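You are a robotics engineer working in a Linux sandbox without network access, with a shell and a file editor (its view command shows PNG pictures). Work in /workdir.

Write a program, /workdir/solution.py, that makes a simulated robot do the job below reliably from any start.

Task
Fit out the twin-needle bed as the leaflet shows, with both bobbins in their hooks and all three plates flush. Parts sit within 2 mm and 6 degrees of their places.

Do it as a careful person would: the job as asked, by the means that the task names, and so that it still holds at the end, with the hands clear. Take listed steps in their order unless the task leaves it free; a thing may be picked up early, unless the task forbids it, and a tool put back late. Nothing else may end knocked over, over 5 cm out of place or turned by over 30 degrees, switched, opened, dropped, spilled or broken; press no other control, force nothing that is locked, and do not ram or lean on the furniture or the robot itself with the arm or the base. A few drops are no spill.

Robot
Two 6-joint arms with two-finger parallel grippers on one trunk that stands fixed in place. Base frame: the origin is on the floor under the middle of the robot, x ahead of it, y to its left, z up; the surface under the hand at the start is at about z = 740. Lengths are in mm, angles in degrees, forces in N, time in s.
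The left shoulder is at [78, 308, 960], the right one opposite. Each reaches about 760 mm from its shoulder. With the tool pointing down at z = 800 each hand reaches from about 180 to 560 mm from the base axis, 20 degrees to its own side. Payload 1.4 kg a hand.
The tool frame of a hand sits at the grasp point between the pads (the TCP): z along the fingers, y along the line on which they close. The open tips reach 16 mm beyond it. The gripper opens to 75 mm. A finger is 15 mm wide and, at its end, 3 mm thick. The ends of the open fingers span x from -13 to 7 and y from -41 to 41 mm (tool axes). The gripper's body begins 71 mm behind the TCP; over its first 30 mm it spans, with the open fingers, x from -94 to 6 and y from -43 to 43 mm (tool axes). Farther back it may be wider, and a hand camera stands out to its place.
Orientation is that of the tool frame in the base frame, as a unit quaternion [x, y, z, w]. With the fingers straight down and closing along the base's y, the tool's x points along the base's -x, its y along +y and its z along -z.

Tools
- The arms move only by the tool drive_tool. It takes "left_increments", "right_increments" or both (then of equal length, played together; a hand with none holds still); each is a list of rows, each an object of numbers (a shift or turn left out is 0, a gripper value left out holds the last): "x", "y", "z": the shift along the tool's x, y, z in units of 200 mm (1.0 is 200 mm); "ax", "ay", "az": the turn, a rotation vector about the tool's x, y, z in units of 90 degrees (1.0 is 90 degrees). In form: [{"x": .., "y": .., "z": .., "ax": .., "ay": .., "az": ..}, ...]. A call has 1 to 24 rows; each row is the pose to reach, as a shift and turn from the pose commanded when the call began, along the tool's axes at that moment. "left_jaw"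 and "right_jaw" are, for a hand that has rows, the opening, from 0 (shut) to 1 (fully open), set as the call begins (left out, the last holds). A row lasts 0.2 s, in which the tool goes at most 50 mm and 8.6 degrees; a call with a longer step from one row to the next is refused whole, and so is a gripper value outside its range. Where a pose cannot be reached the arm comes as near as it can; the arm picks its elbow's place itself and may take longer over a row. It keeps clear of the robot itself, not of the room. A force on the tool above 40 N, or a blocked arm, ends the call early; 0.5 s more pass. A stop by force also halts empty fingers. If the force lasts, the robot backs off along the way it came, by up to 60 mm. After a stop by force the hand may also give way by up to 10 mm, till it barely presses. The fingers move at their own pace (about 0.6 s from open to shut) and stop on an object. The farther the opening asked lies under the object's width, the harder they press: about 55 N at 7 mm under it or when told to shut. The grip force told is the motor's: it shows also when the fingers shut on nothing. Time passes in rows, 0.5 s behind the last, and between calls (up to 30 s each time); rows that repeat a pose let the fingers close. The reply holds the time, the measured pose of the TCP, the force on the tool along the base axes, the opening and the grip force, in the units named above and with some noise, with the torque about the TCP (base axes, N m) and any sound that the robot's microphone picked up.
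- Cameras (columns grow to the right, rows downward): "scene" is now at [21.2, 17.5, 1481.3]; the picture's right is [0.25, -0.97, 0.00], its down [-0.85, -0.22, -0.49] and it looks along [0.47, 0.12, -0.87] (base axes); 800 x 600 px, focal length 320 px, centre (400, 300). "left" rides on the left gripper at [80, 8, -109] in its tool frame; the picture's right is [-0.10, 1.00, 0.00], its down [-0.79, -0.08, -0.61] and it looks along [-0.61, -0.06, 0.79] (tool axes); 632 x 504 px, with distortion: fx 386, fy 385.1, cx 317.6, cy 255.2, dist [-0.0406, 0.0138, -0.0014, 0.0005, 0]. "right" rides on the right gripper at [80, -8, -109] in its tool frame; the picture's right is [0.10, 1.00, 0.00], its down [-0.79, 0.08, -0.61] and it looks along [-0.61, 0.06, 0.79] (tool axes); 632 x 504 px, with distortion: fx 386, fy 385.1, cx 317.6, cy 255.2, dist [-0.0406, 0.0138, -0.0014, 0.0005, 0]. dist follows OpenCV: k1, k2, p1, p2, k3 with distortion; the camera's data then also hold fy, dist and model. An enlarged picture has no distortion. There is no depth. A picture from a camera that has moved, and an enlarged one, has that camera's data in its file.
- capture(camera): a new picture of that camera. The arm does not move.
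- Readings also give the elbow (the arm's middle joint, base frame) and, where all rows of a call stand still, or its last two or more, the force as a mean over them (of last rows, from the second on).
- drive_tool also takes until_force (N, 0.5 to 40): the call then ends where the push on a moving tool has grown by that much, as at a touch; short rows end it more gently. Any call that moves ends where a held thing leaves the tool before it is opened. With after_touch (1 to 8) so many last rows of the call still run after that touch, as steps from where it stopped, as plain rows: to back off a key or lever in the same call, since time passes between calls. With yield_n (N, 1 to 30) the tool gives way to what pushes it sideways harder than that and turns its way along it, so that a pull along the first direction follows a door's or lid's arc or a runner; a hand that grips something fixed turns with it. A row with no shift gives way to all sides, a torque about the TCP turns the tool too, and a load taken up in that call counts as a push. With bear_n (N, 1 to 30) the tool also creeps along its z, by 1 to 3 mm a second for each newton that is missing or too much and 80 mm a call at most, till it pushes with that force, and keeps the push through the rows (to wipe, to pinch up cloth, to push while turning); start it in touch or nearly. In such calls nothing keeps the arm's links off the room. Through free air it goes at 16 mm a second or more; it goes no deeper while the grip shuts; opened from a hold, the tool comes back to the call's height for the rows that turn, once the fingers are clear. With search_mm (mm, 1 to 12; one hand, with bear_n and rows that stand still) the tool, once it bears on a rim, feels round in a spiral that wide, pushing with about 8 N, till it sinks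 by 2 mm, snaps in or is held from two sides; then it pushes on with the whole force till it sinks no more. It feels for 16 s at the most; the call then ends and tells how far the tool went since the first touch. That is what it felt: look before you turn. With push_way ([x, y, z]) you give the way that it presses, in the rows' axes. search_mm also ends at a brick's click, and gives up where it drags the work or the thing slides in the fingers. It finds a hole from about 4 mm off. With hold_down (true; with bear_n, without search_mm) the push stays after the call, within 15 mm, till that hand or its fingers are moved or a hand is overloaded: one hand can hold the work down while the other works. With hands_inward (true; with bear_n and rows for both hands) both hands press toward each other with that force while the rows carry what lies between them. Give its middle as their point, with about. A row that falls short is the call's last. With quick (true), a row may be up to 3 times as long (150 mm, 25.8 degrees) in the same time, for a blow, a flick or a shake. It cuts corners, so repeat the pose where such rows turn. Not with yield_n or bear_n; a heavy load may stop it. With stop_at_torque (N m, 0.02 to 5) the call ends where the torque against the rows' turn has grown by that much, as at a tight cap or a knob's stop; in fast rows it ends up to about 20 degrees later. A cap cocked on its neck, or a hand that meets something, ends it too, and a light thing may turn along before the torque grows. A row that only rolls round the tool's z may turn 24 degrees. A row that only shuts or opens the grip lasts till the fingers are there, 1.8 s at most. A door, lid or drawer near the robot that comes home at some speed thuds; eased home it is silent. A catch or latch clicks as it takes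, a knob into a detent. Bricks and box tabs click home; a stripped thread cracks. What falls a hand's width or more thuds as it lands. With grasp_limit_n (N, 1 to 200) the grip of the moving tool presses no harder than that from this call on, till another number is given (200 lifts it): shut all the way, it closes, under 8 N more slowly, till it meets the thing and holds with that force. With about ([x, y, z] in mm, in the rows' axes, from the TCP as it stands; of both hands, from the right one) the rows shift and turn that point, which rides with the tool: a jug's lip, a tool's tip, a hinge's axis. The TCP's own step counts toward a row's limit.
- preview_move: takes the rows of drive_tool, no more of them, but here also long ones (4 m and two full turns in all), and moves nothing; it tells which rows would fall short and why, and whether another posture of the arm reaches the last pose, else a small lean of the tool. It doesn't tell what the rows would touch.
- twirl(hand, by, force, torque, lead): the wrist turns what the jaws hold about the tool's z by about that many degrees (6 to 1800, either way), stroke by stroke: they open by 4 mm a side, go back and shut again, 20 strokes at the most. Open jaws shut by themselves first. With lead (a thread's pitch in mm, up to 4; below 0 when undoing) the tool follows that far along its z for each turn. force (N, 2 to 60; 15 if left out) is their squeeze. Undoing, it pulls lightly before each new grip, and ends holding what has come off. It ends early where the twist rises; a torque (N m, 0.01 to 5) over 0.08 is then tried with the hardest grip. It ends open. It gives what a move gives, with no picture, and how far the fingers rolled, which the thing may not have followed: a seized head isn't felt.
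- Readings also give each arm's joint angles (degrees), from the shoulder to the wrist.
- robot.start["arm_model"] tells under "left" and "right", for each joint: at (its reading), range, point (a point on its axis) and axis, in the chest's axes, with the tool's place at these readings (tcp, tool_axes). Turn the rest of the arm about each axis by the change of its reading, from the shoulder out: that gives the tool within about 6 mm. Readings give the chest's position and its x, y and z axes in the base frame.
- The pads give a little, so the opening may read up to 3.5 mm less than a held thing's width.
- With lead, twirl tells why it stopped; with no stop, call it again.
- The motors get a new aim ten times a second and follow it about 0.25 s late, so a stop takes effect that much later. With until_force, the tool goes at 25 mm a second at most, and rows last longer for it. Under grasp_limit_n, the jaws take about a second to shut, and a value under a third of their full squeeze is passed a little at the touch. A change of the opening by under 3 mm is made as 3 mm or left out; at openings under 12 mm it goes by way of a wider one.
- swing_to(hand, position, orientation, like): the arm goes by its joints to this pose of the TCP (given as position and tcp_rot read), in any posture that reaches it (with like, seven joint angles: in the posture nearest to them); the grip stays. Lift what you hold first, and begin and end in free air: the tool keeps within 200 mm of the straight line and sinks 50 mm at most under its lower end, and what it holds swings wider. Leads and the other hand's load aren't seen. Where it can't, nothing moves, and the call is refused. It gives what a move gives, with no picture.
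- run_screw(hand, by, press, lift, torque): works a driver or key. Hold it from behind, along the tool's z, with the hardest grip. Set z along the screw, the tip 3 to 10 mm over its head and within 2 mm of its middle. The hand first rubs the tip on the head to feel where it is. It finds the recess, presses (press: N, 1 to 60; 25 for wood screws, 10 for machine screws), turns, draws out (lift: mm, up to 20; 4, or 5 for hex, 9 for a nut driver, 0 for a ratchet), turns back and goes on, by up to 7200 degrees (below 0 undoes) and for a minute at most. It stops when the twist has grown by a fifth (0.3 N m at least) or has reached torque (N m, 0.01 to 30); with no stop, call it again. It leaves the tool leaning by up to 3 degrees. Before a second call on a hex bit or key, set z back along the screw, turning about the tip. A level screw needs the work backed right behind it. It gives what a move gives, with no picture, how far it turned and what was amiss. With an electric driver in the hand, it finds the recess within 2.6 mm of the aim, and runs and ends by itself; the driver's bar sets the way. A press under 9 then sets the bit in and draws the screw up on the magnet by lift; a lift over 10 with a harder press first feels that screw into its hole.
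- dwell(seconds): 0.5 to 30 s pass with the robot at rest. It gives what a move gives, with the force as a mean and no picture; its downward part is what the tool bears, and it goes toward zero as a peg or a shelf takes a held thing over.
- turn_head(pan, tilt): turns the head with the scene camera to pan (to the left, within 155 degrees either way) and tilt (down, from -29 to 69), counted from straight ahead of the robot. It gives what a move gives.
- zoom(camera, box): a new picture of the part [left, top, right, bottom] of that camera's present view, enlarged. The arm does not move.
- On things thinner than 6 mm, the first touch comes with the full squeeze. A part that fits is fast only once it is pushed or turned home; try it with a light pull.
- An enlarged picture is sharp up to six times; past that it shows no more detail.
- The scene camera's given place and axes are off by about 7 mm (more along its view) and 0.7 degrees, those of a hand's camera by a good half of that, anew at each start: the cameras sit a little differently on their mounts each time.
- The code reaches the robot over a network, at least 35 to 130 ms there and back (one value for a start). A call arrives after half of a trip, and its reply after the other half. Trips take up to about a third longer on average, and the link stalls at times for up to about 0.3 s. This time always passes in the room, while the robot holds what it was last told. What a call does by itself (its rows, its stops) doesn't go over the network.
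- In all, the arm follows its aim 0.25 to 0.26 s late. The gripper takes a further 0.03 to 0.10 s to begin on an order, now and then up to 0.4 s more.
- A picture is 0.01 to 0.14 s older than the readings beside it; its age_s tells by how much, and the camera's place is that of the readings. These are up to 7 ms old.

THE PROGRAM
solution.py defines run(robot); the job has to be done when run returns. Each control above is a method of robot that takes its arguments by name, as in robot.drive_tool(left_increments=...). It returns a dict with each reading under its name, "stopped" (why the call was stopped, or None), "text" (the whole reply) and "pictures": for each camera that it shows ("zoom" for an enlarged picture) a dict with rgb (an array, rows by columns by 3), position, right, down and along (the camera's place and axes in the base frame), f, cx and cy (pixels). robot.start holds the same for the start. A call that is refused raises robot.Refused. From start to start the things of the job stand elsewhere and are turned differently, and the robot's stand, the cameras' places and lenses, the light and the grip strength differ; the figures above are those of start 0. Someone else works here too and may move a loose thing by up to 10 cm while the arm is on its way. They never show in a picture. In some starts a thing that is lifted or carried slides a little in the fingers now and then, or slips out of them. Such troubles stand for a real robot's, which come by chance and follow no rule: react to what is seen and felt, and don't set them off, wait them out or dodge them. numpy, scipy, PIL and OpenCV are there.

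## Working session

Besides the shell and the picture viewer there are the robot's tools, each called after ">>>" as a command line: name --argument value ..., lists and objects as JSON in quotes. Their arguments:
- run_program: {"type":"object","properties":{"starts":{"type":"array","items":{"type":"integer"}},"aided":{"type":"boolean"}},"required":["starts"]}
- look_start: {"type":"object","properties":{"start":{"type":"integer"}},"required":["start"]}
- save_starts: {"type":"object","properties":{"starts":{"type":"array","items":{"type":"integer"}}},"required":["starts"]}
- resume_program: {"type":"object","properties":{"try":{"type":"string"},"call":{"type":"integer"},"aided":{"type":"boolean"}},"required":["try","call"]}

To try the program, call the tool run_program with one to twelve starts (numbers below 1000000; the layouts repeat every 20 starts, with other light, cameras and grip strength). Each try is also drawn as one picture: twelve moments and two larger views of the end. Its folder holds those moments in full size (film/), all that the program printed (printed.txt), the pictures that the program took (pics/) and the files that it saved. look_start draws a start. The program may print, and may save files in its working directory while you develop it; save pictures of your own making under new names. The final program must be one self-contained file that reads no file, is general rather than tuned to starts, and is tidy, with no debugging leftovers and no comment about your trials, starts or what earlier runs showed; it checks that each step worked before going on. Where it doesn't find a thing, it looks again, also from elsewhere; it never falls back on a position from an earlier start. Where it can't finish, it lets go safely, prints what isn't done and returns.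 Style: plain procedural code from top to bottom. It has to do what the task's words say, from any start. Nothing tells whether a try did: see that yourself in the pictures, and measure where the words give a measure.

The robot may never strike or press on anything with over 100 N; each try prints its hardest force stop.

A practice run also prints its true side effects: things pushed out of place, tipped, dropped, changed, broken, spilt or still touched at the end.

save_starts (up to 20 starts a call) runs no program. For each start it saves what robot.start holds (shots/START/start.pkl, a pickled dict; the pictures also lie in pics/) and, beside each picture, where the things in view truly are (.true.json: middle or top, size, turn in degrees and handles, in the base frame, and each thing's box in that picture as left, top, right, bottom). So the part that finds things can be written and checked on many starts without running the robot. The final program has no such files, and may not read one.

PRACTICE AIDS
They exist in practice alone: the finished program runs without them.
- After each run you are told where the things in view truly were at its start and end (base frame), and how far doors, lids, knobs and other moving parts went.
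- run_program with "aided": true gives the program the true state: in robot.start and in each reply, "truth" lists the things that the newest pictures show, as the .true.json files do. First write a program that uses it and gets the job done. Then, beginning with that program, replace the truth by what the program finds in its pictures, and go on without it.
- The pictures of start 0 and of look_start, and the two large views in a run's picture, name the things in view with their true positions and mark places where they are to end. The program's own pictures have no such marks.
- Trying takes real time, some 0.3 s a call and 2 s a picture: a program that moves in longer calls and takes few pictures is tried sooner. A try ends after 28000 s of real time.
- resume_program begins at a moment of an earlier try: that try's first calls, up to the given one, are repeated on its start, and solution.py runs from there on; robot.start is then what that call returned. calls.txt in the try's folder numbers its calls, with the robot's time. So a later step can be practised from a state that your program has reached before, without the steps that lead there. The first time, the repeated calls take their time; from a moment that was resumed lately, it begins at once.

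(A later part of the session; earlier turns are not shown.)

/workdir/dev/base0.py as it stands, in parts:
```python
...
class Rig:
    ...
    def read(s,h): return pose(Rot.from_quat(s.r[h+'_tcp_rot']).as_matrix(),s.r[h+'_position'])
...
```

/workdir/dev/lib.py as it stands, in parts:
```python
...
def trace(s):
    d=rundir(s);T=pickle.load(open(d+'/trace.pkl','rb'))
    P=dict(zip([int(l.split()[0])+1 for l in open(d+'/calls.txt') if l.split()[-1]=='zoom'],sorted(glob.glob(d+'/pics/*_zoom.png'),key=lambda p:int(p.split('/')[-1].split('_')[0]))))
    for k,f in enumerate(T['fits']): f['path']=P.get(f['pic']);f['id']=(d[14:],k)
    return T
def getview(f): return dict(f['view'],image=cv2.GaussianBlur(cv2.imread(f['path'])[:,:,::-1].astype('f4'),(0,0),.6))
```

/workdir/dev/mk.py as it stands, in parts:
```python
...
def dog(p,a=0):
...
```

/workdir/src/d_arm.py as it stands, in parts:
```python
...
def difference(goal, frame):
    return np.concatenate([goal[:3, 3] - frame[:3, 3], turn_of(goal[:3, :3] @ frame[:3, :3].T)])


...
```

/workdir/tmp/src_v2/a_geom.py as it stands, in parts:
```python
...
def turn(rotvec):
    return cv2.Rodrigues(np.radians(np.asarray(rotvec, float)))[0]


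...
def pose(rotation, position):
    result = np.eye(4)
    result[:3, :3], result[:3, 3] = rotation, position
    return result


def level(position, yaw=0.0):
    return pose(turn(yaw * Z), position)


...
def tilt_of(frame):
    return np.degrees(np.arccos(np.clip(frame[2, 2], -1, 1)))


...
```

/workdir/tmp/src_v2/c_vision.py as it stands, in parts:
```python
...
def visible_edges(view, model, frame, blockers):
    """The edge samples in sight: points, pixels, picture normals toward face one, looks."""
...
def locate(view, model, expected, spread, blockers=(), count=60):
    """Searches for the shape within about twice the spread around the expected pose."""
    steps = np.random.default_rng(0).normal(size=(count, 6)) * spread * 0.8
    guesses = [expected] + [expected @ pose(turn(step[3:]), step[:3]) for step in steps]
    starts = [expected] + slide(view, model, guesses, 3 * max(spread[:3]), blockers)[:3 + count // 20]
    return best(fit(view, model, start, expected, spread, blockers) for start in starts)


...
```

View /workdir/tmp/a.png

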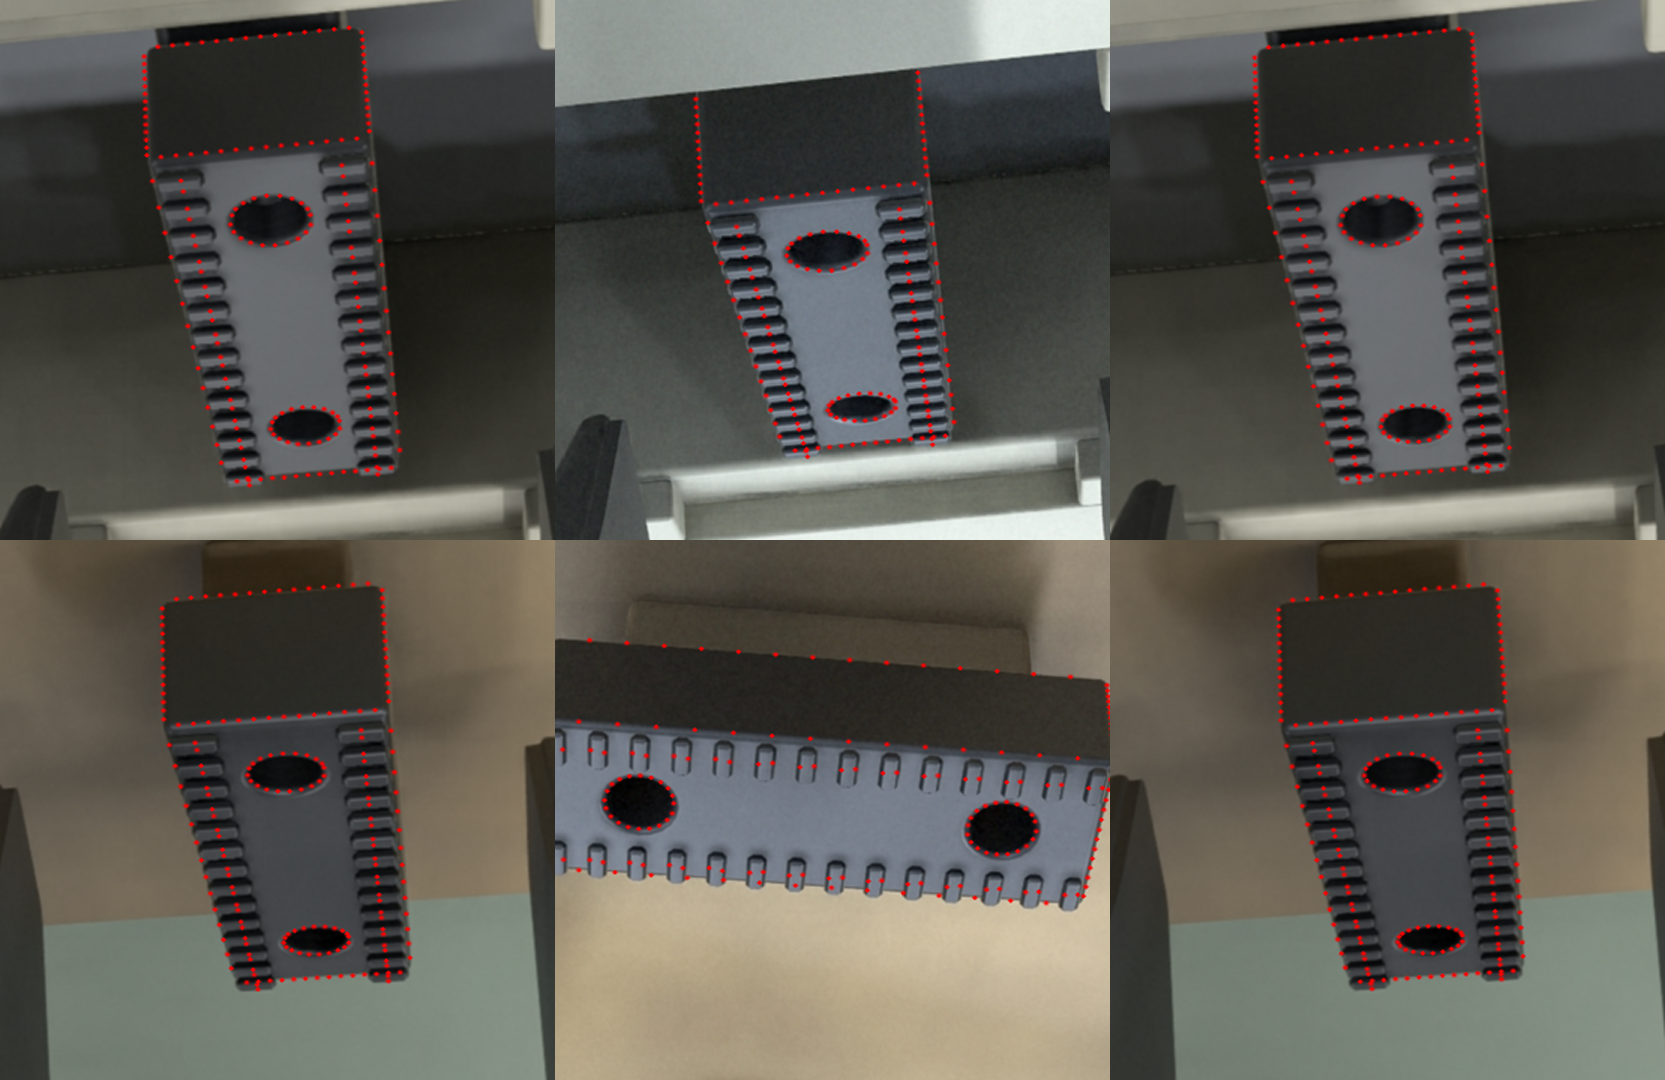

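```bash
cd /workdir/dev && cat > t27.py <<'E'
from mk import *
np.set_printoptions(precision=2,suppress=True,linewidth=200)
A=[f for s in ['014_start%d'%k for k in (20,24,32,38)]+['015_start%d'%k for k in (20,22,23,32)] for f in trace(s)['fits'] if f['model']=='feed dog']
m=dog(dict(L=20.,W=7.05,H=9.25,r=.3,d=13.,h=2.42,q=.26,p=2.89,a=.55,T=10.2))
for f in A:
    if f['by']=='inspect':
        v=getview(f);s,g=locate(v,m,f['expected'],f['spread'],f['blockers']);s2,g2=locate(v,m,f['expected'],[.3,.4,2,.3,.3,1],f['blockers']);print(f['id'],'%.2f'%s,difference(g,f['expected']),'%.2f'%s2,difference(g2,f['expected']))
o=[]
for f in A:
    if f['by']=='examine':
        v=getview(f);r=[]
        for fl in (0,180):
            e=f['seen']@pose(turn(fl*X),4.6*Z)@level(-4.6*Z);s,g=locate(v,m,e,[3,3,3,2,2,2],f['blockers']);n=len(visible_edges(v,m,g,f['blockers'])[0]);r+=[tilt_of(g),s,n,(s-.3)*n]
        o.append(r)
print(np.array(o))
E
python t27.py
```

```text
('014_start20', 69) 0.57 [-1.95  0.54  1.58 -0.07  0.64  0.  ] 0.51 [-0.27  0.43  0.51  0.08  0.11  0.42]
('014_start24', 62) 0.53 [ 0.85  0.56 -0.45  0.12  0.38  0.5 ] 0.47 [ 0.7   0.4  -0.34 -0.08  0.4   0.18]
('014_start32', 93) 0.61 [-1.73  0.24  1.12 -0.13  0.51 -0.24] 0.56 [-0.29  0.18  0.47 -0.02  0.2   0.09]
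('014_start38', 48) 0.43 [ 1.55  0.62 -0.73  0.09  0.42  0.49] 0.41 [ 0.19  0.51  0.51 -0.08 -0.39 -0.3 ]
('015_start20', 68) 0.58 [-2.16  0.57  1.67 -0.11  0.67 -0.09] 0.52 [-0.31  0.47  0.5   0.11  0.1   0.4 ]
('015_start22', 70) 0.53 [-3.2   0.53  1.9  -0.22  0.73  0.03] 0.52 [-0.2   0.27  0.39 -0.01  0.12  0.48]
('015_start22', 87) 0.52 [-3.42  0.32  2.54 -0.23  0.73 -0.56] 0.51 [-0.18  0.04  1.08 -0.01  0.12 -0.04]
('015_start22', 104) 0.54 [-3.27  0.72  1.98 -0.3   0.75 -0.21] 0.53 [-0.15  0.48  0.42 -0.01  0.13  0.28]
('015_start23', 61) 0.52 [-3.42  0.45  2.12 -0.24  0.8  -0.08] 0.53 [-0.54  0.23  0.58  0.03  0.06  0.35]
('015_start23', 83) 0.55 [-3.05  0.23  1.84 -0.24  0.68 -0.25] 0.53 [-0.16  0.18  0.41 -0.15  0.14 -0.23]
('015_start23', 102) 0.54 [-3.32  0.42  1.87 -0.18  0.75  0.16] 0.54 [-0.22  0.21  0.39  0.02  0.17  0.54]
('015_start23', 128) 0.54 [-2.78  0.52  1.67 -0.17  0.68  0.31] 0.50 [-0.18  0.38  0.49  0.    0.19  0.69]
('015_start32', 163) 0.58 [-1.13 -0.34  0.74 -0.02  0.31 -0.53] 0.57 [-0.36 -0.26  0.46  0.04  0.17 -0.45]
[[  0.89   0.69 194.    75.82 179.1    0.74 140.    61.3 ]
 [  1.14   0.69 194.    75.08 178.87   0.76 138.    62.87]
 [  0.36   0.7  194.    78.26 179.59   0.72 140.    59.33]
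 [  1.12   0.74 194.    85.55 178.85   0.81 138.    70.93]
 [  1.46   0.7  194.    78.33 178.73   0.73 140.    59.72]
 [  1.85   0.74 194.    85.78 178.13   0.81 138.    70.41]
 [  1.52   0.72 194.    82.4  178.64   0.76 140.    64.76]
 [  1.52   0.72 194.    82.44 178.64   0.76 140.    64.8 ]
 [ 89.13   0.37 143.    10.46  92.67   0.45 139.    20.2 ]
 [178.63   0.76 140.    64.4    1.53   0.73 194.    82.47]
 [ 87.1    0.39 141.    13.25  96.03   0.48 139.    24.63]
 [178.99   0.81 138.    70.69   0.88   0.69 194.    75.95]
 [179.01   0.81 138.    70.71   0.88   0.69 194.    76.14]
 [ 89.21   0.42 138.    16.92  90.75   0.3  194.    -0.16]
 [  0.89   0.69 194.    76.07 178.98   0.81 138.    70.58]
 [ 90.17   0.3  194.    -0.7   89.69   0.42 138.    16.4 ]
 [  0.3    0.66 198.    72.21 179.8    0.66 145.    51.66]
 [  0.29   0.66 198.    72.21 179.66   0.65 142.    49.74]
 [ 86.82   0.45 138.    20.26  94.93   0.36 137.     8.11]
 [179.73   0.65 144.    50.96   0.3    0.66 197.    71.9 ]
 [ 92.58   0.35 139.     6.51  87.2    0.4  138.    13.23]
 [  0.86   0.73 194.    83.07 179.03   0.76 140.    64.04]
 [  0.91   0.69 194.    74.89 179.19   0.73 140.    59.94]
 [  1.38   0.63 194.    64.7  178.55   0.72 138.    57.63]
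 [  0.09   0.59 217.    63.77 179.83   0.58 151.    42.71]
 [  0.48   0.6  194.    58.32 178.28   0.53 131.    30.6 ]
 [  1.33   0.63 180.    59.36 178.68   0.61 127.    39.17]
 [  1.32   0.72 194.    82.12 178.72   0.8  138.    68.71]
 [  0.93   0.56 222.    57.11 178.92   0.56 168.    43.18]
 [  0.81   0.64 194.    65.59 179.12   0.6  140.    41.43]
 [  1.09   0.64 180.    61.25 178.71   0.6  126.    38.31]
 [  0.3    0.62 194.    62.1  179.76   0.59 138.    40.29]
 [  1.25   0.73 194.    82.96 178.71   0.8  138.    68.47]
 [  1.78   0.66 194.    69.19 178.46   0.65 140.    49.5 ]
 [  2.17   0.74 194.    85.88 177.81   0.82 138.    71.11]
 [  1.69   0.7  194.    78.36 178.39   0.74 140.    62.08]
 [  1.7    0.7  194.    78.37 178.38   0.74 140.    62.09]
 [ 85.65   0.33 146.     4.49  94.8    0.38 139.    10.53]
 [178.37   0.74 140.    62.09   1.7    0.7  194.    78.41]
 [ 94.92   0.53 132.    30.14  86.68   0.42 145.    17.22]
 [179.18   0.82 138.    71.25   0.74   0.7  194.    76.86]
 [179.13   0.82 138.    71.18   0.8    0.7  194.    77.3 ]
 [ 88.9    0.43 138.    18.29  91.41   0.31 194.     1.9 ]
 [  0.69   0.7  194.    76.64 179.18   0.82 138.    71.19]
 [ 91.53   0.31 194.     1.93  88.61   0.44 138.    19.4 ]
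 [102.86   0.38 137.    11.47  77.97   0.43 146.    18.93]
 [100.22   0.48 148.    27.27  77.44   0.48 146.    25.77]
 [ 54.74   0.32 102.     2.09 125.47   0.32  92.     1.76]
 [ 77.64   0.46 146.    23.55 100.04   0.48 147.    26.81]
 [125.23   0.24 134.    -8.6   54.96   0.25 146.    -6.99]
 [ 82.48   0.45 102.    15.16  95.24   0.34 100.     4.36]
 [ 86.56   0.45 149.    22.22  93.55   0.36 194.    10.87]
 [161.24   0.27 138.    -4.1   18.47   0.2  194.   -19.63]
 [ 92.62   0.36 194.    11.65  87.46   0.46 150.    24.1 ]
 [  7.46   0.23 222.   -14.45 173.02   0.3  168.    -0.43]
 [ 88.96   0.61 139.    42.46  91.09   0.55 145.    36.95]
 [ 88.54   0.56 139.    35.73  89.73   0.5  146.    28.95]
 [128.99   0.55 141.    35.12  52.68   0.41 146.    16.34]
 [ 95.06   0.53 146.    33.61  88.59   0.56 139.    35.51]
 [ 51.04   0.47 146.    24.48 128.97   0.54 136.    32.78]
 [103.43   0.39 137.    11.8   77.77   0.44 146.    20.33]
 [100.43   0.51 148.    31.11  77.54   0.48 146.    26.33]
 [ 55.4    0.3  104.     0.04 124.83   0.31  96.     1.43]
 [ 78.23   0.48 150.    26.86 100.43   0.51 148.    31.1 ]
 [125.03   0.32  94.     1.42  55.17   0.32 104.     2.58]
 [ 86.88   0.39 182.    16.14  95.41   0.35 146.     7.19]
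 [ 91.54   0.6  182.    55.17  92.11   0.54 222.    53.32]
 [144.16   0.39  96.     8.2   35.79   0.25 194.    -8.79]
 [ 94.31   0.47 100.    16.62  85.78   0.45 156.    22.68]
 [  8.55   0.23 194.   -14.1  171.83   0.3  140.     0.19]
 [ 89.24   0.47 140.    24.5   89.7    0.43 146.    19.24]
 [ 88.79   0.55 139.    34.92  89.71   0.51 146.    30.97]
 [128.56   0.37 138.    10.08  52.89   0.31 146.     1.27]
 [ 89.73   0.52 146.    31.45  88.84   0.55 139.    35.38]
 [ 51.17   0.47 146.    24.33 128.86   0.54 141.    33.72]
 [102.39   0.4  137.    13.29  78.24   0.45 146.    21.35]
 [ 99.93   0.51 148.    30.45  77.72   0.48 146.    26.66]
 [ 27.03   0.18 194.   -23.97 153.94   0.24 140.    -7.95]
 [ 78.73   0.48 151.    27.24  99.91   0.51 148.    31.63]
 [124.73   0.35 141.     6.46  55.35   0.26 147.    -6.32]
 [ 68.89   0.46  95.    15.5  111.26   0.46  97.    15.97]
 [ 68.79   0.46  96.    15.07 111.86   0.36 113.     6.89]
 [ 21.41   0.17 152.   -19.36 159.     0.26  96.    -3.83]
 [111.27   0.45  96.    14.63  68.82   0.46  94.    15.44]
 [154.08   0.36 138.     8.97  25.9    0.2  194.   -20.05]
 [ 89.34   0.27 222.    -7.45  90.85   0.29 183.    -0.93]
 [ 96.21   0.38 146.    11.1   82.89   0.41 139.    15.62]
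 [ 48.06   0.32 146.     3.54 131.92   0.37 132.     8.88]
 [ 81.91   0.4  141.    13.76  95.47   0.35 145.     6.55]
 [131.35   0.18 139.   -16.82  49.87   0.15 139.   -20.61]
 [ 89.79   0.54 145.    34.78  86.37   0.45 145.    21.13]
 [ 92.4    0.62 149.    47.56  86.79   0.52 146.    31.5 ]
 [ 15.49   0.2  222.   -21.49 164.76   0.28 140.    -2.78]
 [ 87.33   0.5  148.    29.28  89.66   0.56 145.    37.47]
 [131.41   0.38  92.     7.73  48.53   0.35 104.     4.93]
 [ 92.37   0.55  95.    23.44  87.64   0.53  95.    21.46]
 [ 92.5    0.52 102.    22.01  87.92   0.39 102.     8.72]
 [  1.51   0.18 152.   -18.46 178.51   0.28  96.    -1.71]
 [ 90.3    0.39 100.     8.58  92.49   0.52 102.    22.01]
 [178.05   0.28  96.    -1.78   1.97   0.18 152.   -18.56]
 [  0.55   0.79 194.    95.73 179.42   0.8  140.    70.22]
 [  0.55   0.79 194.    95.57 179.42   0.8  140.    70.21]
 [ 92.2    0.5  146.    28.71  87.57   0.53 132.    30.49]
 [179.42   0.8  140.    70.18   0.55   0.79 194.    95.9 ]
 [ 87.87   0.44 138.    19.86  92.03   0.48 145.    25.58]]
```

```bash
cd /workdir/dev && cat > t28.py <<'E'
import glob,re,sys
for d in sorted(glob.glob('/workdir/runs/%s_start*'%sys.argv[1])):
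    L=open(d+'/trace.txt').read().split('\n');name=''
    for l in L:
        if 'INSTALL' in l: name=l.split()[-1]
        if name!=sys.argv[2]: continue
        if 'PICK' in l: o=''
        if ' watch [' in l:
            w=' '.join('%.1f'%float(x) for x in l.split('[')[1].strip(']').split()[:3])
            if o.endswith('>'): o+=w+' | '
        if re.search(r' sink [0-9]',l) and 'w' in dir(): o+=w+' s>'
        if ' wiggle' in l: o+='w>'
        if 'inserted' in l: print(d[14:],o)
E
python t28.py 01[45] dog; python t28.py 015 guide
```

```text
014_start20 0.2 0.0 9.0 s>-1.2 0.5 1.2 | 
014_start24 1.3 -0.1 10.4 s>0.7 0.0 8.5 | 1.1 -0.1 9.2 s>0.3 0.5 0.3 | 
014_start32 0.7 -0.5 10.4 s>-0.7 0.3 1.0 | 
014_start38 0.4 -0.4 9.5 s>-0.1 -0.3 3.0 | 
015_start20 1.0 -0.4 10.8 s>-0.0 0.0 7.8 | w>-0.2 0.4 0.6 | 
015_start22 1.0 -0.5 10.4 s>-0.3 0.4 0.5 | 
015_start22 0.9 -0.5 10.5 s>-0.2 0.3 0.7 | 
015_start22 0.2 -0.2 10.0 s>-1.0 0.5 1.1 | 
015_start23 0.4 -0.4 9.2 s>-0.9 0.3 0.9 | 
015_start23 1.2 -0.6 11.1 s>1.4 -0.4 8.3 | 0.4 -0.4 9.6 s>0.4 -0.2 2.4 | 
015_start23 0.3 -0.3 9.6 s>-0.8 0.2 1.0 | 
015_start23 0.8 -0.3 9.8 s>0.4 -0.1 8.2 | -0.0 -0.1 9.0 s>-0.4 0.1 7.3 | w>0.9 0.2 0.9 | 
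015_start32 0.3 0.7 9.1 s>2.5 2.2 8.6 | 1.1 0.1 10.8 s>0.7 -0.1 0.2 | 
015_start22 0.2 -0.2 9.6 s>0.1 0.2 0.5 | 
015_start23 0.6 0.7 9.9 s>0.0 0.5 6.5 | 1.0 0.2 10.4 s>-0.3 -0.7 0.9 | 
```

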